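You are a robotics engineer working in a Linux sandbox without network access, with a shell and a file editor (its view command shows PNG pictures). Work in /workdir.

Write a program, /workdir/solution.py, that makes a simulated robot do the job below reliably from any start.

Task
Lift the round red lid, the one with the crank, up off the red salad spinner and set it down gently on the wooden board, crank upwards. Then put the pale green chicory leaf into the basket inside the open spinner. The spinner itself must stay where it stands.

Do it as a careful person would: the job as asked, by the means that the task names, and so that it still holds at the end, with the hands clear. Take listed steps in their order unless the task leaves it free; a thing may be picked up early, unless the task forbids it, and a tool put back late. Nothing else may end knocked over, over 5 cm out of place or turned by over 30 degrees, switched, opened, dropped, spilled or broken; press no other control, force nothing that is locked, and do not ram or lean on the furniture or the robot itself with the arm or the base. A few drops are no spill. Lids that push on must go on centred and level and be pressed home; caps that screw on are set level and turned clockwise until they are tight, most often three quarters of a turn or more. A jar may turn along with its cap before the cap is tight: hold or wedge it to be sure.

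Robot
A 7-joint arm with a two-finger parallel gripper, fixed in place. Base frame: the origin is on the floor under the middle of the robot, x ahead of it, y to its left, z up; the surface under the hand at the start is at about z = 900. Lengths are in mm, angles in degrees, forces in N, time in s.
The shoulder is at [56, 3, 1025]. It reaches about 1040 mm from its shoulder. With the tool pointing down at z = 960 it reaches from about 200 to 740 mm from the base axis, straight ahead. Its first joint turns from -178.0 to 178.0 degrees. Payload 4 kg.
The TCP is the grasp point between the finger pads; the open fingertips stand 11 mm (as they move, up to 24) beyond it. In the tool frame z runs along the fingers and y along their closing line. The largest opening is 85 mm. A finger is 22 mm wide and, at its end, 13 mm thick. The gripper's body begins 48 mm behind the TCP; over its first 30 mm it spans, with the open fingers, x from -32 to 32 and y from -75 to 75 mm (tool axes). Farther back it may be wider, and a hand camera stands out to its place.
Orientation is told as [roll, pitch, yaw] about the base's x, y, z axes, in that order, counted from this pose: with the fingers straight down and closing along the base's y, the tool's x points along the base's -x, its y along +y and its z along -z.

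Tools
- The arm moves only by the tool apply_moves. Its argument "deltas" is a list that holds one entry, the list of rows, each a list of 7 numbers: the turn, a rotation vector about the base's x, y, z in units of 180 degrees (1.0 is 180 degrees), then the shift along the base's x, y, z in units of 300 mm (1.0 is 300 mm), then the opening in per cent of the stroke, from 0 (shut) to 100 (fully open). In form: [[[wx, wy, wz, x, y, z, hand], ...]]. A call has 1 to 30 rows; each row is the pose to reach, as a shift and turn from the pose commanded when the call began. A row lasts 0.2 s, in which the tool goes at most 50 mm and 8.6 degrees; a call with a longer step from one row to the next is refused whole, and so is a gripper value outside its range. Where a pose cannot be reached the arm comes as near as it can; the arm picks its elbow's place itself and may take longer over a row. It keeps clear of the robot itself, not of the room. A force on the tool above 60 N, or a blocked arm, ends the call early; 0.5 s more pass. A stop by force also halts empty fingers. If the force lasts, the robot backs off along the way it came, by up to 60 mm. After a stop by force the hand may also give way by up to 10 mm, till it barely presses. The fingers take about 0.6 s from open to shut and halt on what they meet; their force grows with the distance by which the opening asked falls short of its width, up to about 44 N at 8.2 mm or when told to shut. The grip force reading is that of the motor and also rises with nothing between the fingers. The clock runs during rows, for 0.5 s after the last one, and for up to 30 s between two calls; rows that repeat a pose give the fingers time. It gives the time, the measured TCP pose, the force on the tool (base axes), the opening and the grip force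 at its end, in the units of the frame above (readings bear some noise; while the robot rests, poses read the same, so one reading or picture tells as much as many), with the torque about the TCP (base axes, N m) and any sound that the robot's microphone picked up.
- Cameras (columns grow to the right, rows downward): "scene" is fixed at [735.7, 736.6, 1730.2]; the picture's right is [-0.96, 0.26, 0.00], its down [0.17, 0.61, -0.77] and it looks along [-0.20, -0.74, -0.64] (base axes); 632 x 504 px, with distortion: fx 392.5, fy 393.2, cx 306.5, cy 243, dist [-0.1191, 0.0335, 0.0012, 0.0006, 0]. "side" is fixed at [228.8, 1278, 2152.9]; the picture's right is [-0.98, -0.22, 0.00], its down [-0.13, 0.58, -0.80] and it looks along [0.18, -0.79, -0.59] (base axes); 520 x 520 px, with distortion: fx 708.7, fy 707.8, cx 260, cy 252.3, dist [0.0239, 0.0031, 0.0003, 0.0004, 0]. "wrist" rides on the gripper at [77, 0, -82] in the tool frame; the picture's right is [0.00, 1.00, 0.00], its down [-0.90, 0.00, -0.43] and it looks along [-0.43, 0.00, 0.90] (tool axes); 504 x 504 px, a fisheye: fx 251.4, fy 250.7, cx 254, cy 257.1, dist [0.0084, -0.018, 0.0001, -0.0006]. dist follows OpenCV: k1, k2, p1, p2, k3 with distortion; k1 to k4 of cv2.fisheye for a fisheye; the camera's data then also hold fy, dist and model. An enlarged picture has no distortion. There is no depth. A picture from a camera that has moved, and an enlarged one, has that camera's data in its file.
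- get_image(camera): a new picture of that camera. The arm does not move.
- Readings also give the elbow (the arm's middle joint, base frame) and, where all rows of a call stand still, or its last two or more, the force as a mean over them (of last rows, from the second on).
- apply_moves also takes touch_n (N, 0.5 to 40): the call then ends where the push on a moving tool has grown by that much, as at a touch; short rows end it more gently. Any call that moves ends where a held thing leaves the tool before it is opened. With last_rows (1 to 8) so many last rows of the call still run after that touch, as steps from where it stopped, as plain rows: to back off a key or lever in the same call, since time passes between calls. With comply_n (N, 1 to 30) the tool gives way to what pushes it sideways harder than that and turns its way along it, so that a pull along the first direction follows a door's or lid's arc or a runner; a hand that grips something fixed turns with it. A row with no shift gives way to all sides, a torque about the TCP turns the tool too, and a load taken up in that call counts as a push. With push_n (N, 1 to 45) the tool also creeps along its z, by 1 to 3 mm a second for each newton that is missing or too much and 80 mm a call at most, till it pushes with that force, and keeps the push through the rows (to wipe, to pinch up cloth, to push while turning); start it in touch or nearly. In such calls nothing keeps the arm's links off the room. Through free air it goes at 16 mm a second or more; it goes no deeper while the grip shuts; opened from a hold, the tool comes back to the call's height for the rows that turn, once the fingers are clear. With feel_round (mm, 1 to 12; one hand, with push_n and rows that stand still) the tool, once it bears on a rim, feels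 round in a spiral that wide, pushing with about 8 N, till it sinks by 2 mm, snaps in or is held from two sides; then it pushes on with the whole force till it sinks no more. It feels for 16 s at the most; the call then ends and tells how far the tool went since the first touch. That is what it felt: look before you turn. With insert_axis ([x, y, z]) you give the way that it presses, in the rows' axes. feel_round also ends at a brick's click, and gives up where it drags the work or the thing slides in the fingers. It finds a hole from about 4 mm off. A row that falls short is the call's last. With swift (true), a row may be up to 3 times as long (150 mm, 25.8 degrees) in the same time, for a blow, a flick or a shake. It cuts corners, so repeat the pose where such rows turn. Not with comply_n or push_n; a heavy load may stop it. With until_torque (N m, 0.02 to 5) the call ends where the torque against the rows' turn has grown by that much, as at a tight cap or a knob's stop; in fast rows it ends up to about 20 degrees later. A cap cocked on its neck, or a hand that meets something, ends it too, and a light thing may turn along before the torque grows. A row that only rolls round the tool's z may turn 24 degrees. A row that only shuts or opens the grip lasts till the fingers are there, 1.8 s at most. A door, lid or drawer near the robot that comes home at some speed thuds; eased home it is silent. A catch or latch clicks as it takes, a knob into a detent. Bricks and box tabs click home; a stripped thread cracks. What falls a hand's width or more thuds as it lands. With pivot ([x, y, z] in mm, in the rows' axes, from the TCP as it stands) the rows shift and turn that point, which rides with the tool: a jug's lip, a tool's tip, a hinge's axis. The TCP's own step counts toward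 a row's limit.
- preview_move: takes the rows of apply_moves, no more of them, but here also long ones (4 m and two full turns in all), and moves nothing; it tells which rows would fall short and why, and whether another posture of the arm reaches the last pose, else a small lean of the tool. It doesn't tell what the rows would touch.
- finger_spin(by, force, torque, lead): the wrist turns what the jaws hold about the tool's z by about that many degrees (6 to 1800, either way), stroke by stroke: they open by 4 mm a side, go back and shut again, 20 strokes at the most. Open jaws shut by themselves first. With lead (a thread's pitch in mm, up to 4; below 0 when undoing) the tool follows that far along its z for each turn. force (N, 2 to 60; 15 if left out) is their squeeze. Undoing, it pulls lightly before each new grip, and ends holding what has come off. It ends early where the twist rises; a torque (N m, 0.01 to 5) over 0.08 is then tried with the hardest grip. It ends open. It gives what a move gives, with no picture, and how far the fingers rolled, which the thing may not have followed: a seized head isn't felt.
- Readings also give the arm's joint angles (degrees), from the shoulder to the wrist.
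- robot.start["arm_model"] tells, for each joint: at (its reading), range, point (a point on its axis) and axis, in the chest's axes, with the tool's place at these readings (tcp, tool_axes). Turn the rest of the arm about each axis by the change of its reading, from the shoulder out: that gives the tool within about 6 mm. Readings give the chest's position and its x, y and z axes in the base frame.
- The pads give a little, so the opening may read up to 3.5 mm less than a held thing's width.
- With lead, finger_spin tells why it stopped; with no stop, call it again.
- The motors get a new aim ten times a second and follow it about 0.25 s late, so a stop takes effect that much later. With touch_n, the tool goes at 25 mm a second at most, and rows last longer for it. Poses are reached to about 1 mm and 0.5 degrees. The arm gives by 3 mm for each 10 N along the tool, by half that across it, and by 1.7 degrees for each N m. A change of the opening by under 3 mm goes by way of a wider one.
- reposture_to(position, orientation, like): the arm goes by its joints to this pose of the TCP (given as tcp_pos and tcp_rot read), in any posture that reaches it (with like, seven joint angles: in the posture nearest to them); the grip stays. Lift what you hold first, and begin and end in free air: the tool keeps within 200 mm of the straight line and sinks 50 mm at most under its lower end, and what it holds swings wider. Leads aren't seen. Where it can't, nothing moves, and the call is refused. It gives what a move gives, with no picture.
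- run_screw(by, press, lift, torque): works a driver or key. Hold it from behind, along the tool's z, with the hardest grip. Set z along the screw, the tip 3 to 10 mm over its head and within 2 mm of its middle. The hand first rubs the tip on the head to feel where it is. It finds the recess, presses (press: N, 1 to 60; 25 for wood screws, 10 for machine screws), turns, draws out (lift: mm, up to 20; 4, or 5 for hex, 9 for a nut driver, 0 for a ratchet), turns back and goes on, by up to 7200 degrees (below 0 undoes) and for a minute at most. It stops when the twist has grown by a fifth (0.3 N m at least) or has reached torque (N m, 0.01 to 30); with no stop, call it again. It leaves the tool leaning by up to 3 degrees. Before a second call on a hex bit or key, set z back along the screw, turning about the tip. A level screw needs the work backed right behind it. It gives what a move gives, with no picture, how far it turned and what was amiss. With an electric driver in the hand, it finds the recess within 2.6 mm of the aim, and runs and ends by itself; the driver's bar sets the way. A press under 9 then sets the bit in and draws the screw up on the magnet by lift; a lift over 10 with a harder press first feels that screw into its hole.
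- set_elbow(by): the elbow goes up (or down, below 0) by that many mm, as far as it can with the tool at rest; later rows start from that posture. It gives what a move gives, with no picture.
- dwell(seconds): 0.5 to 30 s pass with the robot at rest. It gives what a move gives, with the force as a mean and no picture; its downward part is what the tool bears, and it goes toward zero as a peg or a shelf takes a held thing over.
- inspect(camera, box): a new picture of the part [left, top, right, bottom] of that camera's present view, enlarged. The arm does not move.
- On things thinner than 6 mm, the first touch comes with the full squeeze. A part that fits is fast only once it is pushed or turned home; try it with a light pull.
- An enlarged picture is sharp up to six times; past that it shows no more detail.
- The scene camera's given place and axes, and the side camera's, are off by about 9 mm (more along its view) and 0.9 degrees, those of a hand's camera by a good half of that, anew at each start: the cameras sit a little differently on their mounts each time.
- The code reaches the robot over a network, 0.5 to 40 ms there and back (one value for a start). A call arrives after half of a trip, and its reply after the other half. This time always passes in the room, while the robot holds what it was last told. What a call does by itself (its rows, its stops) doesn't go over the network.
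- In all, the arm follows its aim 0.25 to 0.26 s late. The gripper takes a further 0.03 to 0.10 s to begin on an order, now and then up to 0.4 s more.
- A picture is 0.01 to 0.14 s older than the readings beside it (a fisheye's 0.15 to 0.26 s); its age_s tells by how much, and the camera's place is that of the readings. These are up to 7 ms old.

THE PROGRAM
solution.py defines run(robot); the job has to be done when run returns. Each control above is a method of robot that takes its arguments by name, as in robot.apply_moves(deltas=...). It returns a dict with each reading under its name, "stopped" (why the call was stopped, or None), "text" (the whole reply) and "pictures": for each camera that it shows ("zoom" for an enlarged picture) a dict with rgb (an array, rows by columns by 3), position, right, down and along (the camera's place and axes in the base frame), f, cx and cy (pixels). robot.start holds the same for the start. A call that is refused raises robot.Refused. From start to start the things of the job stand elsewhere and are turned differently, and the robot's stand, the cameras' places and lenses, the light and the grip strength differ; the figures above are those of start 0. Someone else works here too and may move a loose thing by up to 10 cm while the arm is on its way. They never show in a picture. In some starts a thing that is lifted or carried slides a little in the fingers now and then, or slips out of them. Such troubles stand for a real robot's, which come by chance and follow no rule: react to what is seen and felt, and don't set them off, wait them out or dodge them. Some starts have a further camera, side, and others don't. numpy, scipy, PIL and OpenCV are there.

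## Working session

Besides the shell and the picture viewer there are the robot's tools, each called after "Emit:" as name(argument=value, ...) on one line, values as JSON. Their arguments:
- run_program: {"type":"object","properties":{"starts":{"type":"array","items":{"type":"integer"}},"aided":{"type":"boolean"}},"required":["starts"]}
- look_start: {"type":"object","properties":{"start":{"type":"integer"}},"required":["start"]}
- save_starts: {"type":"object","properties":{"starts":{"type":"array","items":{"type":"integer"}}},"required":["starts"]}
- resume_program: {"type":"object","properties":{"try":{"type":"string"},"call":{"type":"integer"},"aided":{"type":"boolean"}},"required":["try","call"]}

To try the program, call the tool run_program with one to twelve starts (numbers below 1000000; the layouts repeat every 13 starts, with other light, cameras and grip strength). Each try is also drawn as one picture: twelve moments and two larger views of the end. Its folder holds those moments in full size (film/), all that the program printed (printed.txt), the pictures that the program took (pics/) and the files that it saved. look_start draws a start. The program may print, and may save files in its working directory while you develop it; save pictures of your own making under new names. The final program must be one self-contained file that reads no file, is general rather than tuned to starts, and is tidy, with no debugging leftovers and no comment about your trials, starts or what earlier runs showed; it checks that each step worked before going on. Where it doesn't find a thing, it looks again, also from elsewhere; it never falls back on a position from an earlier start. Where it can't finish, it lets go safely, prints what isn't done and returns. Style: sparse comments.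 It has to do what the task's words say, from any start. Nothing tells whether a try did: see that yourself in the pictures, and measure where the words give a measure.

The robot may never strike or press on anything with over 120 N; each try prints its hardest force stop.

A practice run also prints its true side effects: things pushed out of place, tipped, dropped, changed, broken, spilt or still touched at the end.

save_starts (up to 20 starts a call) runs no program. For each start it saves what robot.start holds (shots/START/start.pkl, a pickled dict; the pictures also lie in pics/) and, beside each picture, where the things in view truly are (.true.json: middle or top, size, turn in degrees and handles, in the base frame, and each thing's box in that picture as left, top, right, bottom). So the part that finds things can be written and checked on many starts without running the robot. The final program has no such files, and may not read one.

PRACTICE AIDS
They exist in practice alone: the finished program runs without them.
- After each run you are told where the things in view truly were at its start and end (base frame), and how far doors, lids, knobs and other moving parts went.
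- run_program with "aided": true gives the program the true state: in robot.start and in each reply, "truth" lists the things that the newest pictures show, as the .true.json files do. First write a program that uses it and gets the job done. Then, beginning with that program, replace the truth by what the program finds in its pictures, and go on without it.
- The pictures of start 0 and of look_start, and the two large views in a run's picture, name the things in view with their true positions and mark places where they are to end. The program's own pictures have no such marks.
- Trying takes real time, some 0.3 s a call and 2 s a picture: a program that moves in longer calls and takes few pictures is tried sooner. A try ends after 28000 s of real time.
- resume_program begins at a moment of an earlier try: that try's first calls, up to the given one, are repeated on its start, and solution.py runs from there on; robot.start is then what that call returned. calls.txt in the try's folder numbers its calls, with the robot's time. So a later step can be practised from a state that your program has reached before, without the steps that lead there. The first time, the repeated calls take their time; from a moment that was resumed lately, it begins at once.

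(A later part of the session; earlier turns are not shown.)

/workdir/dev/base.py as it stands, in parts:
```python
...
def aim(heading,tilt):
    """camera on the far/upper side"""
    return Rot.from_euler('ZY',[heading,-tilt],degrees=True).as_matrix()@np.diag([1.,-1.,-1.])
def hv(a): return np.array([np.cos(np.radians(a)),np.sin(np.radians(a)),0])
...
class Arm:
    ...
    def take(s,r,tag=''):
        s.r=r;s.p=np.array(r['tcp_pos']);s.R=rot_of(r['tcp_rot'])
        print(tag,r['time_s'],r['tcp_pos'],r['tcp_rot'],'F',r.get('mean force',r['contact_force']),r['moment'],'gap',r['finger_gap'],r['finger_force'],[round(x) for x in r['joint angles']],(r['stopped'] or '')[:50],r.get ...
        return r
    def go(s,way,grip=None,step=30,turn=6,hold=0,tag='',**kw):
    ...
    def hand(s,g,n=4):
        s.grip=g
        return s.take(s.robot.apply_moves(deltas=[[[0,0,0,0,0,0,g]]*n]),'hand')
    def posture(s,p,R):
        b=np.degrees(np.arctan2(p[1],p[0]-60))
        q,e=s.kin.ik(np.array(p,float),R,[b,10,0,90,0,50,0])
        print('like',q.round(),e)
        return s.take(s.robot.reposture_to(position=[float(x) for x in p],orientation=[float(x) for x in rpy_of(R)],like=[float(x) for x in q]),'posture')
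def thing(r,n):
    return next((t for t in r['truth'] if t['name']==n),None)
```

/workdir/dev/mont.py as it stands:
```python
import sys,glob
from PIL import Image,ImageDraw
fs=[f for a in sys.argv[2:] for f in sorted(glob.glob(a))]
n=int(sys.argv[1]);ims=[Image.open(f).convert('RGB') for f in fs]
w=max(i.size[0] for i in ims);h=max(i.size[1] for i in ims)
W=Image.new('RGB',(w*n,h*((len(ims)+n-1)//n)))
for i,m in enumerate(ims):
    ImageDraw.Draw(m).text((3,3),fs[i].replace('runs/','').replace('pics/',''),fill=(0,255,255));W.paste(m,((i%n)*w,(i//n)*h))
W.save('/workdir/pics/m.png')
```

Emit:
run_program(starts=[0,1,2], aided=true)

```text
start 0: the program ran to its end; ended at 41 s after 17 calls; force stops 0; side effects: spinner crank is still touched; picture: runs/006_start0/film.png
truly, at the start (base frame, mm): spinner lid middle [776.0, -299.0, 1183.0], turned -141.0 degrees; board top [668.0, 166.0, 922.0], turned -135.0 degrees; chicory leaf middle [466.0, 28.0, 907.0], turned -135.0 degrees; flat slicer frame middle [378.0, -204.0, 917.0], turned -94.0 degrees; spiral slicer frame middle [534.0, -200.0, 980.0], turned -90.0 degrees; slicer crank middle [529.0, -269.0, 1004.0], turned to 0.0 degrees (shut 0.0, open 360.0); slicer carriage middle [529.0, -271.0, 951.0], slid to 0.0 (shut 0.0, open 95.0); left stacking bar middle [249.0, -354.0, 988.0], turned to -0.0 degrees (shut 0.0, open 175.0); black tamper middle [198.0, -346.0, 1055.0], turned -135.0 degrees; narrow plating ring middle [167.0, -290.0, 929.0], turned -135.0 degrees; shallow pull-out bin middle [480.0, -76.0, 748.0], slid to 0.0 (shut 0.0, open 220.0); wooden board middle [668.0, 166.0, 911.0], turned -135.0 degrees; steel pudding mould middle [116.0, -331.0, 935.0], turned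 -135.0 degrees; piping nozzle middle [116.0, -331.0, 929.0], turned -135.0 degrees; deep pull-out bin middle [569.0, 12.0, 736.0], slid to 0.0 (shut 0.0, open 220.0)
truly, at the end (base frame, mm): spinner lid middle [658.0, 173.0, 969.0], turned -132.0 degrees; board top [668.0, 166.0, 922.0], turned -135.0 degrees; chicory leaf middle [466.0, 28.0, 907.0], turned -135.0 degrees; spinner crank middle [749.0, 217.0, 1047.0], turned to -1.3 degrees (shut 0.0, open 360.0); wooden board middle [668.0, 166.0, 911.0], turned -135.0 degrees; deep pull-out bin middle [569.0, 12.0, 736.0], slid to 0.0 (shut 0.0, open 220.0); long tweezers middle [1021.0, 193.0, 973.0], turned 0.0 degrees; short tweezers middle [992.0, 200.0, 910.0], turned -30.0 degrees; utensil drawer middle [837.0, 233.0, 731.0], slid to 0.0 (shut 0.0, open 380.0); handled box grater middle [855.0, -117.0, 1003.0], turned 153.0 degrees; short tweezers leg middle [996.0, 205.0, 910.0], turned to -0.0 degrees (shut 0.0, open 6.0); round pastry cutter middle [1009.0, 196.0, 929.0], turned -131.0 degrees; black scoop middle [869.0, -56.0, 980.0], turned -24.0 degrees; long tweezers leg middle [1029.0, 206.0, 963.0], turned to -0.0 degrees (shut 0.0, open 6.0); spiral slicer frame middle [534.0, -200.0, 980.0], turned -90.0 degrees; quenelle spoon middle [1041.0, 209.0, 931.0], turned 152.0 degrees
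truly, parts that move: slicer crank turns from 0 (shut) to 360 (open) degrees: 0 at the start, 0 to 0 on the way, 0 at the end; slicer carriage slides from 0 (shut) to 95 (open) mm: 0 at the start, 0 to 0 on the way, 0 at the end; left stacking bar turns from 0 (shut) to 175 (open) degrees: -0 at the start, -0 to -0 on the way, -0 at the end; shallow pull-out bin slides from 0 (shut) to 220 (open) mm: 0 at the start, 0 to 0 on the way, 0 at the end; deep pull-out bin slides from 0 (shut) to 220 (open) mm: 0 at the start, 0 to 0 on the way, 0 at the end; spinner crank turns from 0 (shut) to 360 (open) degrees: -0 at the start, -1.3 to 0.2 on the way, -1.3 at the end; mill crank turns from 0 (shut) to 360 (open) degrees: -0 at the start, -0 to -0 on the way, -0 at the end; utensil drawer slides from 0 (shut) to 380 (open) mm: 0 at the start, 0 to 0 on the way, 0 at the end
 0.0 [370.4, -51.0, 1129.4] [0.0, -0.1, 0.1] F [-0.2, -0.4, -0.4] [-0.02, 0.01, -0.01] gap 85.3 0.1 [-127, -36, -64, 90, -33, 105, -122]  
up 1.2 [371.0, -50.7, 1221.1] [-0.1, -0.1, 0.0] F [-0.3, -0.3, -0.4] [-0.01, 0.01, -0.02] gap 85.3 0.1 [-127, -24, -74, 71, -25, 114, -136]  
like [-7. -9. -0. 75.  2. 74. -3.] 0.2762685568774669
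posture 8.6 [480.1, -59.8, 1329.6] [-0.3, 39.7, 169.6] F [0.6, 0.0, 0.4] [-0.02, 0.01, 0.02] gap 85.3 0.1 [-9, -8, -2, 74, 1, 74, -3]  
pre 12.3 [767.8, -299.1, 1254.7] [0.9, 80.3, -169.1] F [-0.5, 0.9, 0.5] [-0.03, 0.05, 0.02] gap 53.3 0.1 [-27, 34, 25, 70, -99, 60, 98]  
touch 16.0 [768.0, -301.4, 1237.4] [0.4, 80.2, -169.6] F [0.4, 1.3, 0.9] [0.03, 0.01, 0.02] gap 53.3 0.0 [-28, 35, 24, 72, -101, 60, 101] stopped in row 16: the force on the tool changed b 
back 16.8 [768.8, -301.8, 1237.2] [-0.5, 79.8, -170.6] F [0.1, -0.4, 0.4] [0.01, 0.06, 0.03] gap 53.3 0.0 [-28, 35, 25, 71, -100, 60, 100]  
hand 18.5 [768.5, -300.9, 1238.1] [0.7, 80.0, -169.3] F [0.18, 0.84, 1.65] [-0.06, -0.11, -0.01] gap 33.2 43.5 [-28, 35, 25, 71, -100, 60, 100]  
lift 22.0 [768.7, -300.7, 1287.3] [-0.5, 79.8, -170.5] F [-0.07, -0.14, -7.57] [-0.05, 0.14, 0.02] gap 33.2 44.3 [-28, 34, 26, 64, -95, 60, 90]  
carry 32.5 [653.1, 171.2, 1287.3] [0.7, 79.8, -164.4] F [-0.02, 0.28, -7.57] [-0.06, 0.15, -0.02] gap 33.2 43.8 [-46, 10, -71, 106, -49, -15, 56]  
down 37.0 [652.1, 171.2, 1045.5] [-1.2, 79.9, -165.9] F [-0.24, -0.22, -7.76] [-0.07, 0.16, 0.01] gap 33.2 43.6 [-25, 48, -62, 130, -17, -67, 46]  
touch 40.1 [651.7, 172.6, 1026.7] [0.1, 80.6, -164.6] F [-0.2, 0.3, -7.7] [0.09, -0.15, 0.06] gap 33.2 44.1 [-24, 51, -60, 130, -14, -72, 46] stopped in row 12: the force on the tool changed b 
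 41.2 [651.8, 171.8, 1026.9] [-0.1, 80.5, -165.3] F [0.09, 0.1, -6.41] [0.02, 0.01, 0.01] gap 33.2 43.8 [-23, 51, -60, 130, -14, -72, 46]

start 1: the program ran to its end; ended at 36 s after 17 calls; force stops 0; side effects: spinner crank is still touched; picture: runs/006_start1/film.png
truly, at the start (base frame, mm): spinner lid middle [705.0, -299.0, 1183.0], turned -141.0 degrees; board top [597.0, 166.0, 922.0], turned -135.0 degrees; chicory leaf middle [395.0, 28.0, 907.0], turned -135.0 degrees; spiral slicer frame middle [463.0, -200.0, 980.0], turned -90.0 degrees; slicer crank middle [458.0, -269.0, 1004.0], turned to 0.0 degrees (shut 0.0, open 360.0); slicer carriage middle [458.0, -271.0, 951.0], slid to 0.0 (shut 0.0, open 95.0); flat slicer frame middle [307.0, -204.0, 917.0], turned -94.0 degrees; handled box grater middle [785.0, -117.0, 1003.0], turned 153.0 degrees; salad spinner middle [706.0, -298.0, 1031.0], turned -135.0 degrees; wooden board middle [597.0, 166.0, 911.0], turned -135.0 degrees; worn spatula middle [830.0, -105.0, 995.0], turned -28.0 degrees; spinner crank middle [799.0, -269.0, 1263.0], turned to -0.0 degrees (shut 0.0, open 360.0); black scoop middle [798.0, -56.0, 980.0], turned -24.0 degrees; shallow pull-out bin middle [409.0, -76.0, 748.0], slid to 0.0 (shut 0.0, open 220.0); deep pull-out bin middle [498.0, 12.0, 736.0], slid to 0.0 (shut 0.0, open 220.0); cream spatula middle [863.0, -115.0, 961.0], turned -26.0 degrees
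truly, at the end (base frame, mm): spinner lid middle [589.0, 174.0, 976.0], turned -132.0 degrees; board top [597.0, 166.0, 922.0], turned -135.0 degrees; chicory leaf middle [395.0, 28.0, 907.0], turned -135.0 degrees; spinner crank middle [680.0, 223.0, 1049.0], turned to 2.2 degrees (shut 0.0, open 360.0); wooden board middle [597.0, 166.0, 911.0], turned -135.0 degrees; long tweezers middle [951.0, 193.0, 973.0], turned 0.0 degrees; deep pull-out bin middle [498.0, 12.0, 736.0], slid to 0.0 (shut 0.0, open 220.0); short tweezers middle [921.0, 200.0, 910.0], turned -30.0 degrees; handled box grater middle [785.0, -117.0, 1003.0], turned 153.0 degrees; utensil drawer middle [766.0, 233.0, 731.0], slid to 0.0 (shut 0.0, open 380.0); round pastry cutter middle [939.0, 196.0, 929.0], turned -131.0 degrees; black scoop middle [798.0, -56.0, 980.0], turned -24.0 degrees; long tweezers leg middle [958.0, 206.0, 963.0], turned to -0.0 degrees (shut 0.0, open 6.0); spiral slicer frame middle [463.0, -200.0, 980.0], turned -90.0 degrees; quenelle spoon middle [970.0, 209.0, 931.0], turned 152.0 degrees; worn spatula middle [830.0, -105.0, 995.0], turned -28.0 degrees
truly, parts that move: slicer crank turns from 0 (shut) to 360 (open) degrees: 0 at the start, 0 to 0 on the way, 0 at the end; slicer carriage slides from 0 (shut) to 95 (open) mm: 0 at the start, 0 to 0 on the way, 0 at the end; spinner crank turns from 0 (shut) to 360 (open) degrees: -0 at the start, -0 to 2.7 on the way, 2.2 at the end; shallow pull-out bin slides from 0 (shut) to 220 (open) mm: 0 at the start, 0 to 0 on the way, 0 at the end; deep pull-out bin slides from 0 (shut) to 220 (open) mm: 0 at the start, 0 to 0 on the way, 0 at the end; mill crank turns from 0 (shut) to 360 (open) degrees: -0 at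 the start, -0 to -0 on the way, -0 at the end; utensil drawer slides from 0 (shut) to 380 (open) mm: 0 at the start, 0 to 0 on the way, 0 at the end; long tweezers leg turns from 0 (shut) to 6 (open) degrees: -0 at the start, -0 to -0 on the way, -0 at the end
 0.0 [493.1, -76.8, 1129.3] [0.0, 0.0, 0.0] F [-0.6, 0.4, 0.1] [0.01, 0.05, 0.01] gap 85.0 0.1 [8, 18, 27, 71, -8, 93, -162]  
up 1.2 [492.9, -79.8, 1217.5] [0.0, -0.1, 0.0] F [1.1, 0.4, -0.1] [-0.02, -0.01, 0.01] gap 85.0 0.0 [4, 20, 28, 51, -10, 110, -162]  
like [-7. -9. -0. 75.  2. 74. -3.] 0.27876918571768056
posture 9.9 [480.0, -59.5, 1330.3] [-0.1, 39.9, 170.0] F [-0.1, -0.2, -0.9] [-0.02, 0.01, -0.01] gap 85.0 0.1 [-6, -8, 1, 75, 2, 74, -3]  
pre 13.4 [697.9, -300.6, 1256.1] [-0.8, 80.0, -170.8] F [-0.6, -0.2, 0.5] [-0.01, 0.0, 0.02] gap 53.1 0.1 [-26, 28, 34, 81, -101, 68, 102]  
touch 16.9 [696.8, -300.4, 1237.5] [0.0, 80.0, -170.1] F [0.2, 0.4, 1.1] [-0.04, 0.0, 0.0] gap 53.1 0.0 [-26, 29, 33, 84, -102, 68, 106] stopped in row 15: the force on the tool changed b 
back 17.6 [695.4, -301.7, 1238.2] [-0.1, 80.0, -170.2] F [0.2, -1.0, 0.1] [-0.04, 0.0, -0.01] gap 53.1 0.1 [-26, 29, 33, 84, -102, 69, 106]  
hand 19.2 [695.5, -301.3, 1238.2] [-0.2, 80.0, -170.3] F [0.06, -0.31, 0.19] [0.0, -0.07, -0.02] gap 33.2 39.6 [-26, 29, 33, 84, -102, 69, 106]  
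lift 21.9 [696.7, -301.2, 1287.4] [1.0, 80.0, -169.1] F [0.25, 0.03, -7.08] [-0.02, 0.16, 0.0] gap 33.2 39.5 [-26, 27, 34, 77, -98, 68, 97]  
carry 27.9 [581.3, 171.7, 1288.3] [0.2, 80.2, -164.5] F [0.01, 0.29, -7.55] [-0.02, 0.14, -0.02] gap 33.2 40.2 [-24, -8, -38, 115, -168, 9, 164]  
down 32.4 [581.2, 171.9, 1045.0] [-0.3, 79.8, -165.3] F [-0.09, 0.01, -7.53] [-0.05, 0.15, -0.02] gap 32.8 39.8 [-114, -43, -110, 141, -163, 70, 135]  
touch 34.5 [581.6, 171.7, 1035.6] [-0.8, 80.6, -165.8] F [-0.5, 0.0, -7.0] [0.0, -0.01, -0.02] gap 32.8 39.7 [-116, -46, -111, 142, -165, 74, 134] stopped in row 8: the force on the tool changed by 
 35.6 [581.8, 172.7, 1036.7] [0.2, 80.2, -164.8] F [0.24, -0.14, -5.95] [0.08, -0.11, 0.0] gap 32.8 39.4 [-115, -45, -111, 142, -164, 72, 134]

start 2: the program ran to its end; ended at 41 s after 17 calls; force stops 0; side effects: spinner crank is still touched; picture: runs/006_start2/film.png
truly, at the start (base frame, mm): spinner lid middle [740.0, -264.0, 1183.0], turned -141.0 degrees; board top [632.0, 201.0, 922.0], turned -135.0 degrees; chicory leaf middle [431.0, 63.0, 907.0], turned -135.0 degrees; flat slicer frame middle [343.0, -168.0, 917.0], turned -94.0 degrees; spiral slicer frame middle [499.0, -164.0, 980.0], turned -90.0 degrees; slicer crank middle [494.0, -234.0, 1004.0], turned to 0.0 degrees (shut 0.0, open 360.0); slicer carriage middle [494.0, -235.0, 951.0], slid to 0.0 (shut 0.0, open 95.0); left stacking bar middle [214.0, -319.0, 988.0], turned to -0.0 degrees (shut 0.0, open 175.0); black tamper middle [162.0, -311.0, 1055.0], turned -135.0 degrees; narrow plating ring middle [132.0, -255.0, 929.0], turned -135.0 degrees; shallow pull-out bin middle [444.0, -41.0, 748.0], slid to 0.0 (shut 0.0,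 open 220.0); wooden board middle [632.0, 201.0, 911.0], turned -135.0 degrees; deep pull-out bin middle [534.0, 48.0, 736.0], slid to 0.0 (shut 0.0, open 220.0); red nozzle case middle [149.0, -357.0, 943.0], turned -135.0 degrees; steel pudding mould middle [81.0, -296.0, 935.0], turned -135.0 degrees; piping nozzle middle [81.0, -296.0, 929.0], turned -135.0 degrees
truly, at the end (base frame, mm): spinner lid middle [625.0, 210.0, 965.0], turned -134.0 degrees; board top [632.0, 201.0, 922.0], turned -135.0 degrees; chicory leaf middle [431.0, 63.0, 907.0], turned -135.0 degrees; spinner crank middle [715.0, 248.0, 1045.0], turned to -1.6 degrees (shut 0.0, open 360.0); wooden board middle [632.0, 201.0, 911.0], turned -135.0 degrees; deep pull-out bin middle [534.0, 48.0, 736.0], slid to 0.0 (shut 0.0, open 220.0); long tweezers middle [986.0, 228.0, 973.0], turned 0.0 degrees; utensil drawer middle [802.0, 269.0, 731.0], slid to 0.0 (shut 0.0, open 380.0); short tweezers middle [956.0, 236.0, 910.0], turned -30.0 degrees; handled box grater middle [820.0, -82.0, 1003.0], turned 153.0 degrees; short tweezers leg middle [961.0, 240.0, 910.0], turned to -0.0 degrees (shut 0.0, open 6.0); round pastry cutter middle [974.0, 232.0, 929.0], turned -131.0 degrees; black scoop middle [833.0, -21.0, 980.0], turned -24.0 degrees; long tweezers leg middle [994.0, 241.0, 963.0], turned to -0.0 degrees (shut 0.0, open 6.0); spiral slicer frame middle [499.0, -164.0, 980.0], turned -90.0 degrees; quenelle spoon middle [1005.0, 244.0, 931.0], turned 152.0 degrees
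truly, parts that move: slicer crank turns from 0 (shut) to 360 (open) degrees: 0 at the start, 0 to 0 on the way, 0 at the end; slicer carriage slides from 0 (shut) to 95 (open) mm: 0 at the start, 0 to 0 on the way, 0 at the end; left stacking bar turns from 0 (shut) to 175 (open) degrees: -0 at the start, -0 to -0 on the way, -0 at the end; shallow pull-out bin slides from 0 (shut) to 220 (open) mm: 0 at the start, 0 to 0 on the way, 0 at the end; deep pull-out bin slides from 0 (shut) to 220 (open) mm: 0 at the start, 0 to 0 on the way, 0 at the end; spinner crank turns from 0 (shut) to 360 (open) degrees: -0 at the start, -1.9 to 0.1 on the way, -1.6 at the end; mill crank turns from 0 (shut) to 360 (open) degrees: -0 at the start, -0 to -0 on the way, -0 at the end; utensil drawer slides from 0 (shut) to 380 (open) mm: 0 at the start, 0 to 0 on the way, 0 at the end
 0.0 [372.0, -36.5, 1129.6] [0.0, 0.0, 0.0] F [0.4, -0.6, -0.4] [-0.03, -0.02, 0.0] gap 85.0 0.1 [-73, 30, -106, 90, 30, 98, 149]  
up 1.2 [373.0, -36.4, 1220.6] [0.1, -0.1, 0.0] F [-0.5, 0.1, -0.2] [0.0, 0.0, -0.06] gap 85.0 0.1 [-67, 27, -105, 71, 28, 113, 152]  
like [-7. -9. -0. 75.  2. 74. -3.] 0.27583980710337785
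posture 9.8 [479.9, -60.3, 1329.7] [0.0, 39.8, 170.2] F [0.2, 0.1, -0.7] [-0.01, 0.02, -0.03] gap 85.0 0.1 [-7, -8, 0, 75, 2, 74, -3]  
pre 13.3 [733.1, -264.5, 1256.0] [-0.4, 80.4, -170.5] F [-0.4, 0.0, -0.3] [0.02, 0.0, 0.01] gap 53.2 0.1 [-23, 28, 27, 81, -101, 60, 103]  
touch 16.9 [731.2, -265.6, 1237.5] [-1.1, 79.9, -171.2] F [0.5, 0.2, 0.0] [-0.06, 0.01, 0.02] gap 53.2 0.1 [-24, 28, 27, 83, -102, 60, 106] stopped in row 16: the force on the tool changed b 
back 17.7 [731.2, -265.6, 1237.5] [-1.3, 79.9, -171.3] F [-0.5, 0.1, 1.7] [-0.01, 0.0, 0.01] gap 53.2 0.1 [-24, 28, 27, 83, -102, 60, 106]  
hand 19.2 [731.5, -265.5, 1238.2] [1.2, 79.7, -168.8] F [-1.23, 0.45, 0.2] [-0.22, 0.1, 0.01] gap 33.5 36.1 [-24, 28, 27, 83, -102, 60, 106]  
lift 22.0 [731.7, -265.2, 1287.1] [-0.5, 80.3, -170.5] F [0.1, -0.1, -7.16] [-0.04, 0.24, 0.0] gap 33.5 36.0 [-24, 26, 28, 77, -97, 60, 97]  
carry 31.5 [616.9, 206.9, 1288.4] [0.2, 79.9, -164.6] F [0.09, 0.42, -7.57] [-0.1, 0.17, 0.0] gap 33.5 36.0 [-54, 8, -86, 108, -60, -22, 64]  
down 36.1 [616.5, 206.0, 1044.2] [0.3, 79.9, -164.6] F [-0.19, -0.09, -7.82] [-0.08, 0.17, 0.0] gap 33.5 35.3 [-17, 47, -63, 133, -23, -76, 46]  
touch 39.6 [614.9, 207.8, 1020.5] [0.1, 80.4, -165.2] F [0.4, -0.1, -4.9] [-0.08, 0.17, 0.03] gap 33.0 36.0 [-14, 51, -60, 134, -20, -82, 44] stopped in row 15: the force on the tool changed b 
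 40.8 [614.9, 207.8, 1020.5] [0.0, 80.5, -165.3] F [-0.42, -0.44, -4.2] [-0.01, -0.03, 0.02] gap 33.0 35.2 [-14, 51, -60, 134, -20, -82, 44]
```

```bash
cd /workdir; python3 dev/mont.py 4 'runs/006_start0/pics/*zoom.png' 'runs/006_start1/pics/*zoom.png'; python3 -c "
from PIL import Image
i=Image.open('pics/m.png');i.resize((i.size[0]*3//4,i.size[1]*3//4)).point(lambda v:255*(v/255)**.7).save('pics/m.png')"
```

```text
(no output)
```

View /workdir/pics/m.png

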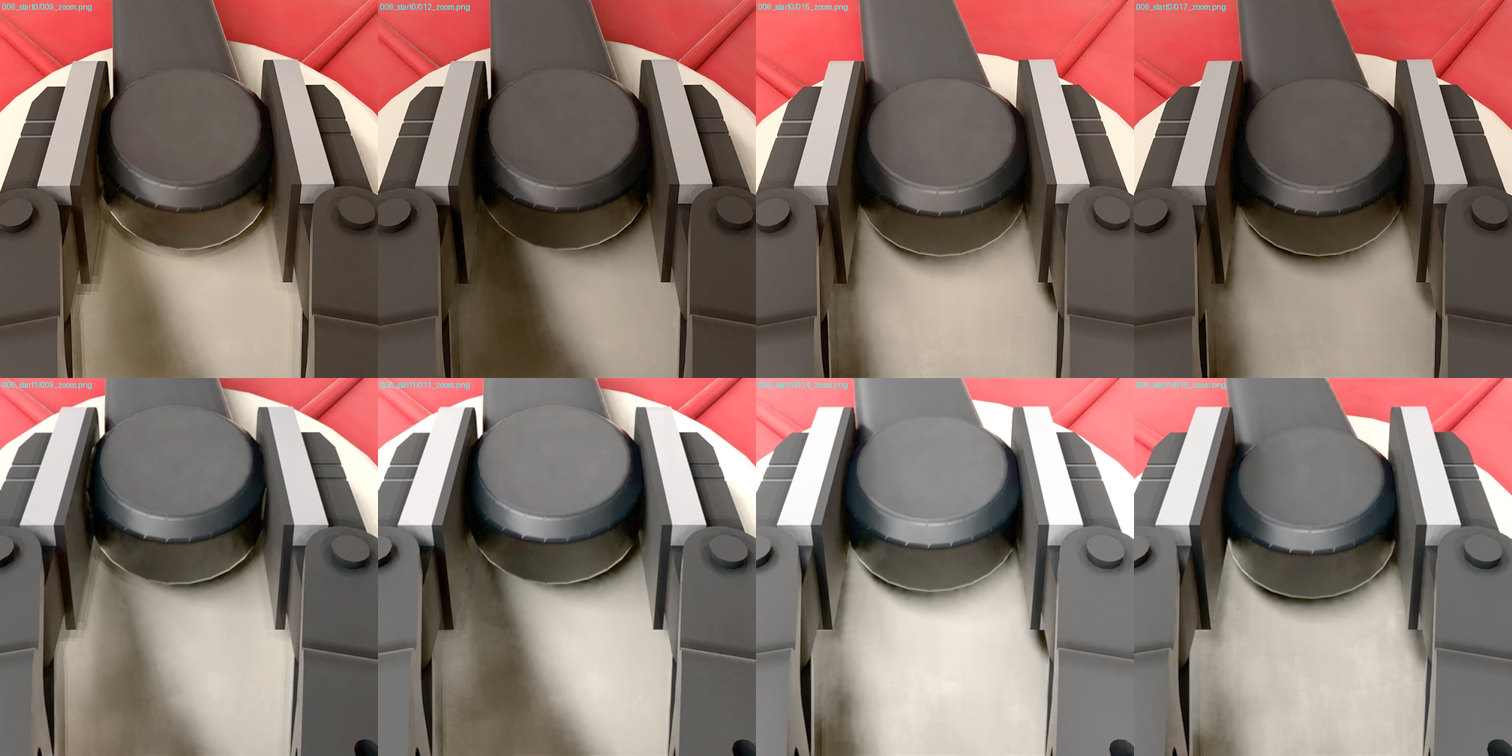

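```bash
cd /workdir/dev; cat > e4.py <<'E'
def run(robot):
    a=Arm(robot)
    lid=np.array(thing(robot.start,'spinner lid')['centre'])
    board=np.array(thing(robot.start,'board')['top'])
    a.go([(a.p+[0,0,90],a.R)],tag='up')
    a.posture([480,-60,1330],aim(-10,40))
    hub=np.array([lid[0],lid[1],1243])
    h=10
    a.go([(hub-90*hv(h)+[0,0,50],aim(h,75))],grip=52,tag='pre')
    out=[]
    def probe(name,p,R,d):
        a.go([(p,R)],step=10,hold=2)
        a.go([(p-[0,0,d],R)],step=1,touch_n=2)
        r=a.take(robot.dwell(seconds=0.6))
        out.append((name,r['tcp_pos'],r['tcp_rot'],r['mean force'],r['moment'],r['finger_gap']))
        if name[0]=='disc' and name[2]==10: robot.inspect(camera='side',box=[135,120,225,210])
        a.go([(p,R)],step=10)
    for T in (65,72,78,84,88):
        for b in (2,10,16):
            probe(('disc',T,b),hub-b*hv(h)+[0,0,5],aim(h,T),22)
    a.go([(hub-10*hv(h)+[0,0,30],aim(h,78))])
    a.hand(10)
    for T in (72,84):
        probe(('hub',T,20),hub-20*hv(h)+[0,0,25],aim(h,T),25)
    for o in out:print(o)
E
cat base.py e4.py > ../solution.py
```

```text
(no output)
```

Emit:
run_program(starts=[0], aided=true)

```text
start 0: the program ran to its end; ended at 115 s after 78 calls; force stops 0; side effects: none; picture: runs/007_start0/film.png
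truly, at the start (base frame, mm): spinner lid middle [776.0, -299.0, 1183.0], turned -141.0 degrees; board top [668.0, 166.0, 922.0], turned -135.0 degrees; chicory leaf middle [466.0, 28.0, 907.0], turned -135.0 degrees; flat slicer frame middle [378.0, -204.0, 917.0], turned -94.0 degrees; spiral slicer frame middle [534.0, -200.0, 980.0], turned -90.0 degrees; slicer crank middle [529.0, -269.0, 1004.0], turned to 0.0 degrees (shut 0.0, open 360.0); slicer carriage middle [529.0, -271.0, 951.0], slid to 0.0 (shut 0.0, open 95.0); left stacking bar middle [249.0, -354.0, 988.0], turned to -0.0 degrees (shut 0.0, open 175.0); black tamper middle [198.0, -346.0, 1055.0], turned -135.0 degrees; narrow plating ring middle [167.0, -290.0, 929.0], turned -135.0 degrees; shallow pull-out bin middle [480.0, -76.0, 748.0], slid to 0.0 (shut 0.0, open 220.0); wooden board middle [668.0, 166.0, 911.0], turned -135.0 degrees; steel pudding mould middle [116.0, -331.0, 935.0], turned -135.0 degrees; piping nozzle middle [116.0, -331.0, 929.0], turned -135.0 degrees; deep pull-out bin middle [569.0, 12.0, 736.0], slid to 0.0 (shut 0.0, open 220.0)
truly, at the end (base frame, mm): spinner lid middle [777.0, -299.0, 1183.0], turned -141.0 degrees; board top [668.0, 166.0, 922.0], turned -135.0 degrees; chicory leaf middle [466.0, 28.0, 907.0], turned -135.0 degrees; spinner crank middle [870.0, -269.0, 1263.0], turned to -0.0 degrees (shut 0.0, open 360.0); salad spinner middle [776.0, -298.0, 1031.0], turned -135.0 degrees; slicer crank middle [529.0, -269.0, 1004.0], turned to 0.0 degrees (shut 0.0, open 360.0); tall box grater middle [947.0, -167.0, 999.0], turned 153.0 degrees; handled box grater middle [855.0, -117.0, 1003.0], turned 153.0 degrees; worn spatula middle [901.0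, -105.0, 995.0], turned -28.0 degrees; slicer carriage middle [529.0, -271.0, 951.0], slid to 0.0 (shut 0.0, open 95.0); mill crank middle [507.0, -541.0, 1066.0], turned to -0.0 degrees (shut 0.0, open 360.0); cream spatula middle [934.0, -115.0, 961.0], turned -26.0 degrees; black scoop middle [869.0, -56.0, 980.0], turned -24.0 degrees; food mill middle [503.0, -492.0, 993.0], turned 173.0 degrees; scoop tub middle [941.0, -125.0, 937.0], turned -29.0 degrees; spiral slicer frame middle [534.0, -200.0, 980.0], turned -90.0 degrees
truly, parts that move: slicer crank turns from 0 (shut) to 360 (open) degrees: 0 at the start, 0 to 0 on the way, 0 at the end; slicer carriage slides from 0 (shut) to 95 (open) mm: 0 at the start, 0 to 0 on the way, 0 at the end; left stacking bar turns from 0 (shut) to 175 (open) degrees: -0 at the start, -0 to -0 on the way, -0 at the end; shallow pull-out bin slides from 0 (shut) to 220 (open) mm: 0 at the start, 0 to 0 on the way, 0 at the end; deep pull-out bin slides from 0 (shut) to 220 (open) mm: 0 at the start, 0 to 0 on the way, 0 at the end; spinner crank turns from 0 (shut) to 360 (open) degrees: -0 at the start, -0 to -0 on the way, -0 at the end; mill crank turns from 0 (shut) to 360 (open) degrees: -0 at the start, -0 to -0 on the way, -0 at the end
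 -302.5, 1268.4] [-0.8, 84.0, -170.7] F [0.17, 0.05, 0.12] [-0.03, 0.01, 0.0] gap 8.5 0.0 [-36, 32, 10, 72, -98, 56, 103]  
 113.0 [756.2, -302.4, 1257.3] [-0.8, 84.0, -170.8] F [1.2, -0.4, 1.2] [-0.02, 0.01, 0.0] gap 8.5 0.7 [-37, 33, 10, 74, -99, 56, 105] stopped in row 14: the force on the tool changed b 
 114.1 [756.3, -302.4, 1257.3] [-0.8, 84.0, -170.7] F [0.37, -0.09, 0.36] [0.02, 0.02, 0.0] gap 8.5 0.2 [-37, 33, 10, 74, -99, 56, 105]  
 115.0 [756.1, -302.4, 1267.5] [-0.4, 83.9, -170.3] F [0.0, -1.2, -0.4] [0.01, 0.03, 0.02] gap 8.5 0.1 [-36, 32, 10, 72, -98, 56, 103]  
(('disc', 65, 2), [773.4, -300.6, 1240.9], [0.3, 65.0, -169.6], [-0.1, 0.07, 0.73], [0.02, 0.02, -0.01], 44.1)
(('disc', 65, 10), [766.2, -301.0, 1241.1], [-0.6, 65.2, -170.9], [-0.19, 0.17, 0.59], [0.0, -0.05, 0.01], 44.1)
(('disc', 65, 16), [760.6, -302.2, 1241.2], [0.4, 65.0, -169.5], [0.07, -0.01, 0.49], [0.03, -0.02, 0.02], 44.1)
(('disc', 72, 2), [774.6, -299.6, 1239.0], [0.1, 71.9, -169.8], [0.11, -0.07, 0.65], [-0.01, -0.05, 0.01], 44.1)
(('disc', 72, 10), [766.4, -300.7, 1239.1], [0.1, 72.2, -169.9], [-0.33, 0.08, 0.66], [0.0, -0.03, -0.01], 44.1)
(('disc', 72, 16), [760.5, -302.4, 1239.1], [0.0, 72.2, -169.8], [0.13, 0.06, 0.73], [0.01, -0.01, 0.02], 44.1)
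(('disc', 78, 2), [774.3, -298.9, 1237.2], [0.3, 78.3, -169.6], [0.03, -0.09, 0.62], [-0.02, -0.01, -0.02], 44.1)
(('disc', 78, 10), [766.2, -301.3, 1237.2], [1.7, 78.0, -168.3], [0.28, -0.25, 0.59], [0.02, 0.0, 0.01], 44.1)
(('disc', 78, 16), [760.0, -301.2, 1237.1], [0.0, 77.7, -170.1], [0.39, 0.07, 0.46], [-0.01, -0.05, 0.01], 44.1)
(('disc', 84, 2), [774.2, -300.4, 1242.6], [-2.8, 83.9, -172.7], [-0.06, 0.04, 0.33], [-0.05, 0.01, 0.0], 44.1)
(('disc', 84, 10), [766.1, -300.1, 1240.4], [-2.6, 83.8, -172.4], [-0.08, 0.03, 0.08], [-0.02, -0.01, 0.02], 44.1)
(('disc', 84, 16), [760.4, -301.7, 1239.4], [-2.0, 83.8, -171.8], [0.07, -0.2, 0.78], [-0.01, 0.01, 0.04], 44.1)
(('disc', 88, 2), [773.0, -299.3, 1248.7], [4.1, 87.5, -166.2], [-0.19, -0.15, 0.72], [-0.02, 0.1, 0.01], 44.1)
(('disc', 88, 10), [767.8, -300.2, 1248.7], [2.3, 88.5, -167.6], [-0.07, -0.04, 1.16], [0.02, 0.08, 0.03], 44.1)
(('disc', 88, 16), [759.5, -301.1, 1246.0], [1.5, 88.2, -168.4], [-0.17, 0.01, 1.41], [-0.03, 0.15, -0.02], 44.1)
(('hub', 72, 20), [757.0, -302.0, 1261.8], [-0.8, 72.2, -170.5], [-0.02, -0.08, 0.83], [0.03, -0.01, 0.04], 8.5)
(('hub', 84, 20), [756.3, -302.4, 1257.3], [-0.8, 84.0, -170.7], [0.37, -0.09, 0.36], [0.02, 0.02, 0.0], 8.5)
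```

```bash
cd /workdir; python3 dev/mont.py 3 $(ls runs/007_start0/pics/*zoom.png | sed -n 1,3p); python3 -c "
from PIL import Image
i=Image.open('pics/m.png');i.point(lambda v:255*(v/255)**.6).save('pics/m.png')"
```

```text
(no output)
```

View /workdir/pics/m.png

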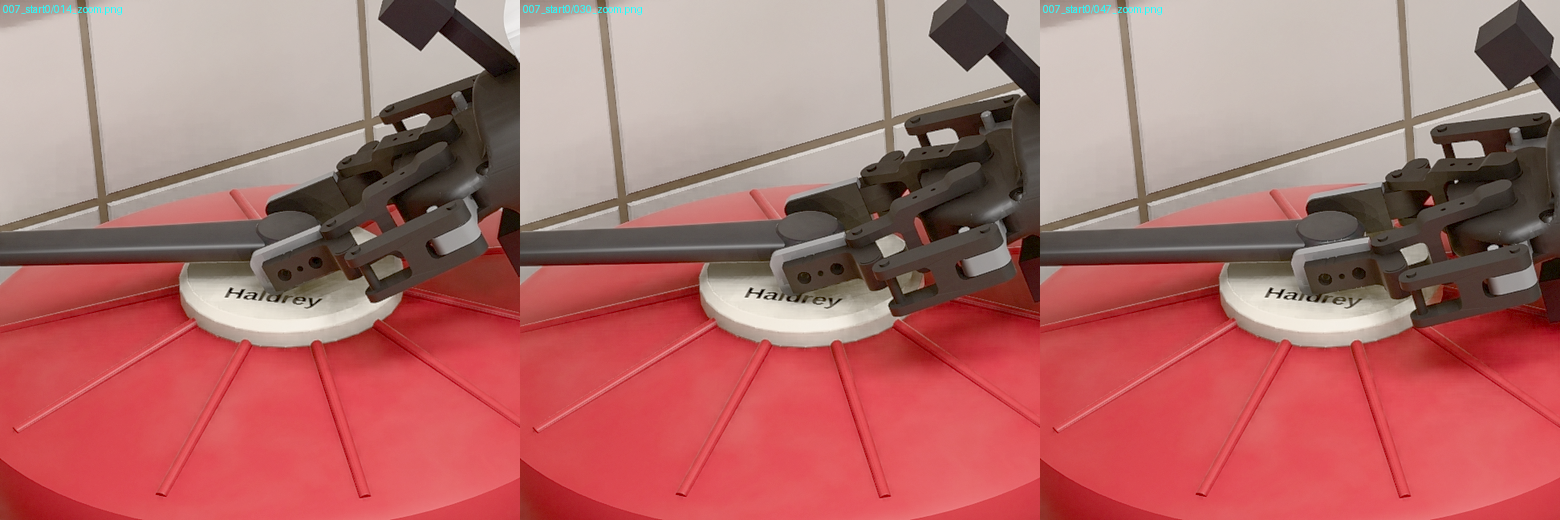

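```bash
cd /workdir/dev; sed -i "s/^        print(tag,r\['time_s'\]/        log(tag,r['time_s']/; s/^        print('like'/        log('like'/" base.py; cat >> base.py <<'E'
def log(*a):
    with open('log.txt','a') as f: print(*a,file=f)
E
cat > e5.py <<'E'
def run(robot):
    a=Arm(robot)
    T0={t['name']:t for t in robot.start['truth']}
    def tr(n):
        for t in a.r.get('truth',[]): T0[t['name']]=t
        return T0[n]
    def rel(n):
        t=thing(a.r,n)
        if t: log('   rel',n,(np.array(t['centre'])-a.p).round(1),t.get('tilt'))
    def pic(c='wrist'):
        r=robot.get_image(camera=c)
        for t in r.get('truth',[]): T0[t['name']]=t
    a.go([(a.p+[0,0,90],a.R)],tag='up')
    a.posture([480,0,1300],aim(0,30));pic();pic('scene')
    lid=np.array(tr('spinner lid')['centre'])
    hub=np.array([lid[0],lid[1],1243])
    h=10;T=77;b=10
    R=aim(h,T)
    a.go([(hub-150*hv(-10)+[0,0,90],aim(-10,55))],tag='look');pic()
    a.go([(hub-70*hv(h)+[0,0,40],R)],tag='pre');pic()
    lid=np.array(tr('spinner lid')['centre']);hub=np.array([lid[0],lid[1],1243])
    a.go([(hub-b*hv(h)+[0,0,30],R),(hub-b*hv(h)+[0,0,6],R)],grip=60,tag='pre',step=15)
    a.go([(hub-b*hv(h)+[0,0,-15],R)],step=1.5,touch_n=2,tag='touch')
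    a.hand(0);pic();rel('spinner lid')
    p=a.p.copy()
    a.go([(p+[0,0,12],R)],step=4,hold=2,tag='lift');rel('spinner lid')
    a.go([(p+[0,0,50],R)],step=12,hold=2,tag='lift');pic();pic('scene');rel('spinner lid')
    board=np.array(tr('board')['top'])
    R=aim(10,T)
    over=board+[-8,8,0]-b*hv(10);over[2]=a.p[2]
    r=a.go([(over,R)],step=30,hold=2,tag='carry');pic();pic('scene');rel('spinner lid')
    if r['stopped']:return
    over[2]=1050
    r=a.go([(over,R)],step=25,hold=2,tag='down');pic();rel('spinner lid')
    if r['stopped']:return
    over[2]=1005
    a.go([(over,R)],step=2,touch_n=7,tag='touch')
    a.take(robot.dwell(seconds=0.6));rel('spinner lid')
    a.hand(60);pic()
    a.go([(a.p+[0,0,40]-10*hv(10),R)],step=15,tag='off');pic()
    leaf=tr('chicory leaf');L=np.array(leaf['centre']);yaw=leaf['yaw']
    a.go([(a.p+[0,0,120],aim(10,50))],tag='off');pic()
    a.posture([L[0]+30,L[1],1130],aim(yaw,0));pic();pic('scene')
    leaf=tr('chicory leaf');L=np.array(leaf['centre']);yaw=leaf['yaw'];R=aim(yaw,0)
    a.go([([L[0],L[1],1020],R)],grip=80,tag='leaf');pic()
    robot.inspect(camera='wrist',box=[170,150,340,330])
    a.go([([L[0],L[1],935],R)],tag='leaf');pic()
    a.go([([L[0],L[1],905],R)],step=1.5,touch_n=2,tag='touch')
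    a.go([(a.p+[0,0,4.5],R)],tag='back')
    for g in (52,48,44,40,36):
        a.hand(g)
        if a.r['finger_gap']>g*.85+1.5:break
    pic();rel('chicory leaf')
    a.go([(a.p+[0,0,40],R)],step=10,tag='lift');pic();rel('chicory leaf')
    a.go([([L[0]+20,L[1],1150],R)],tag='lift');pic();rel('chicory leaf')
    hd=np.degrees(np.arctan2(lid[1],lid[0]-60))
    a.go([([520,0,1200],aim(-60,10)),([560,-100,1250],aim(hd,30))],tag='roll');pic();rel('chicory leaf')
    c=np.array([lid[0],lid[1],0])
    a.go([(c-50*hv(hd)+[0,0,1240],aim(hd,42))],tag='over');pic();rel('chicory leaf')
    a.go([(c-10*hv(hd)+[0,0,1130],aim(hd,32))],step=15,tag='in');pic();pic('scene')
    a.go([(c-0*hv(hd)+[0,0,1030],aim(hd,21))],step=5,touch_n=4,tag='in');pic();pic('scene')
    a.go([(c-0*hv(hd)+[0,0,970],aim(hd,16))],step=5,touch_n=4,tag='in');pic();pic('scene')
    a.go([(c-0*hv(hd)+[0,0,920],aim(hd,14))],step=3,touch_n=3,tag='in');pic();pic('scene');rel('chicory leaf')
    a.hand(65);pic()
    a.go([(c+[0,0,970],aim(hd,16)),(c+[0,0,1030],aim(hd,21)),(c-10*hv(hd)+[0,0,1130],aim(hd,32)),(c-50*hv(hd)+[0,0,1240],aim(hd,42))],step=15,tag='out');pic()
    log([t for t in a.r['truth'] if 'basket' in t['name']])
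E
cat base.py e5.py > ../solution.py
```

```text
(no output)
```

Emit:
run_program(starts=[3], aided=true)

```text
start 3: the program ran to its end; ended at 100 s after 68 calls; force stops 0; side effects: none; picture: runs/008_start3/film.png
truly, at the start (base frame, mm): spinner lid middle [776.0, -299.0, 1183.0], turned -141.0 degrees; board top [668.0, 166.0, 922.0], turned -135.0 degrees; chicory leaf middle [466.0, 28.0, 907.0], turned -135.0 degrees; flat slicer frame middle [378.0, -204.0, 917.0], turned -94.0 degrees; spiral slicer frame middle [534.0, -200.0, 980.0], turned -90.0 degrees; slicer crank middle [529.0, -269.0, 1004.0], turned to 0.0 degrees (shut 0.0, open 360.0); slicer carriage middle [529.0, -271.0, 951.0], slid to 0.0 (shut 0.0, open 95.0); left stacking bar middle [249.0, -354.0, 988.0], turned to -0.0 degrees (shut 0.0, open 175.0); black tamper middle [198.0, -346.0, 1055.0], turned -135.0 degrees; narrow plating ring middle [167.0, -290.0, 929.0], turned -135.0 degrees; shallow pull-out bin middle [480.0, -76.0, 748.0], slid to 0.0 (shut 0.0, open 220.0); wooden board middle [668.0, 166.0, 911.0], turned -135.0 degrees; steel pudding mould middle [116.0, -331.0, 935.0], turned -135.0 degrees; piping nozzle middle [116.0, -331.0, 929.0], turned -135.0 degrees; red nozzle case middle [184.0, -393.0, 943.0], turned -135.0 degrees; deep pull-out bin middle [569.0, 12.0, 736.0], slid to 0.0 (shut 0.0, open 220.0)
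truly, at the end (base frame, mm): spinner lid middle [662.0, 174.0, 965.0], turned -134.0 degrees; board top [668.0, 166.0, 922.0], turned -135.0 degrees; chicory leaf middle [627.0, -95.0, 906.0], turned 134.0 degrees; inside of the spinner basket top [776.0, -298.0, 926.0], turned -135.0 degrees; spinner basket middle [776.0, -298.0, 1005.0], turned to -0.1 degrees (shut 0.0, open 360.0); salad spinner middle [776.0, -298.0, 1031.0], turned -135.0 degrees; slicer crank middle [529.0, -269.0, 1004.0], turned to 0.0 degrees (shut 0.0, open 360.0); handled box grater middle [855.0, -117.0, 1003.0], turned 153.0 degrees; tall box grater middle [947.0, -167.0, 999.0], turned 153.0 degrees; worn spatula middle [901.0, -105.0, 995.0], turned -28.0 degrees; slicer carriage middle [529.0, -271.0, 951.0], slid to 0.0 (shut 0.0, open 95.0); mill crank middle [507.0, -541.0, 1066.0], turned to -0.0 degrees (shut 0.0, open 360.0); cream spatula middle [934.0, -115.0, 961.0], turned -26.0 degrees; black scoop middle [869.0, -56.0, 980.0], turned -24.0 degrees; spiral slicer frame middle [534.0, -200.0, 980.0], turned -90.0 degrees; food mill middle [503.0, -492.0, 993.0], turned 173.0 degrees
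truly, parts that move: slicer crank turns from 0 (shut) to 360 (open) degrees: 0 at the start, 0 to 0 on the way, 0 at the end; slicer carriage slides from 0 (shut) to 95 (open) mm: 0 at the start, 0 to 0 on the way, 0 at the end; left stacking bar turns from 0 (shut) to 175 (open) degrees: -0 at the start, -0 to -0 on the way, -0 at the end; shallow pull-out bin slides from 0 (shut) to 220 (open) mm: 0 at the start, 0 to 0 on the way, 0 at the end; deep pull-out bin slides from 0 (shut) to 220 (open) mm: 0 at the start, 0 to 0 on the way, 0 at the end; spinner crank turns from 0 (shut) to 360 (open) degrees: -0 at the start, -0.3 to 0.4 on the way, -0.3 at the end; mill crank turns from 0 (shut) to 360 (open) degrees: -0 at the start, -0 to -0 on the way, -0 at the end; spinner basket turns from 0 (shut) to 360 (open) degrees: -0 at the start, -0.1 to -0 on the way, -0.1 at the end
```

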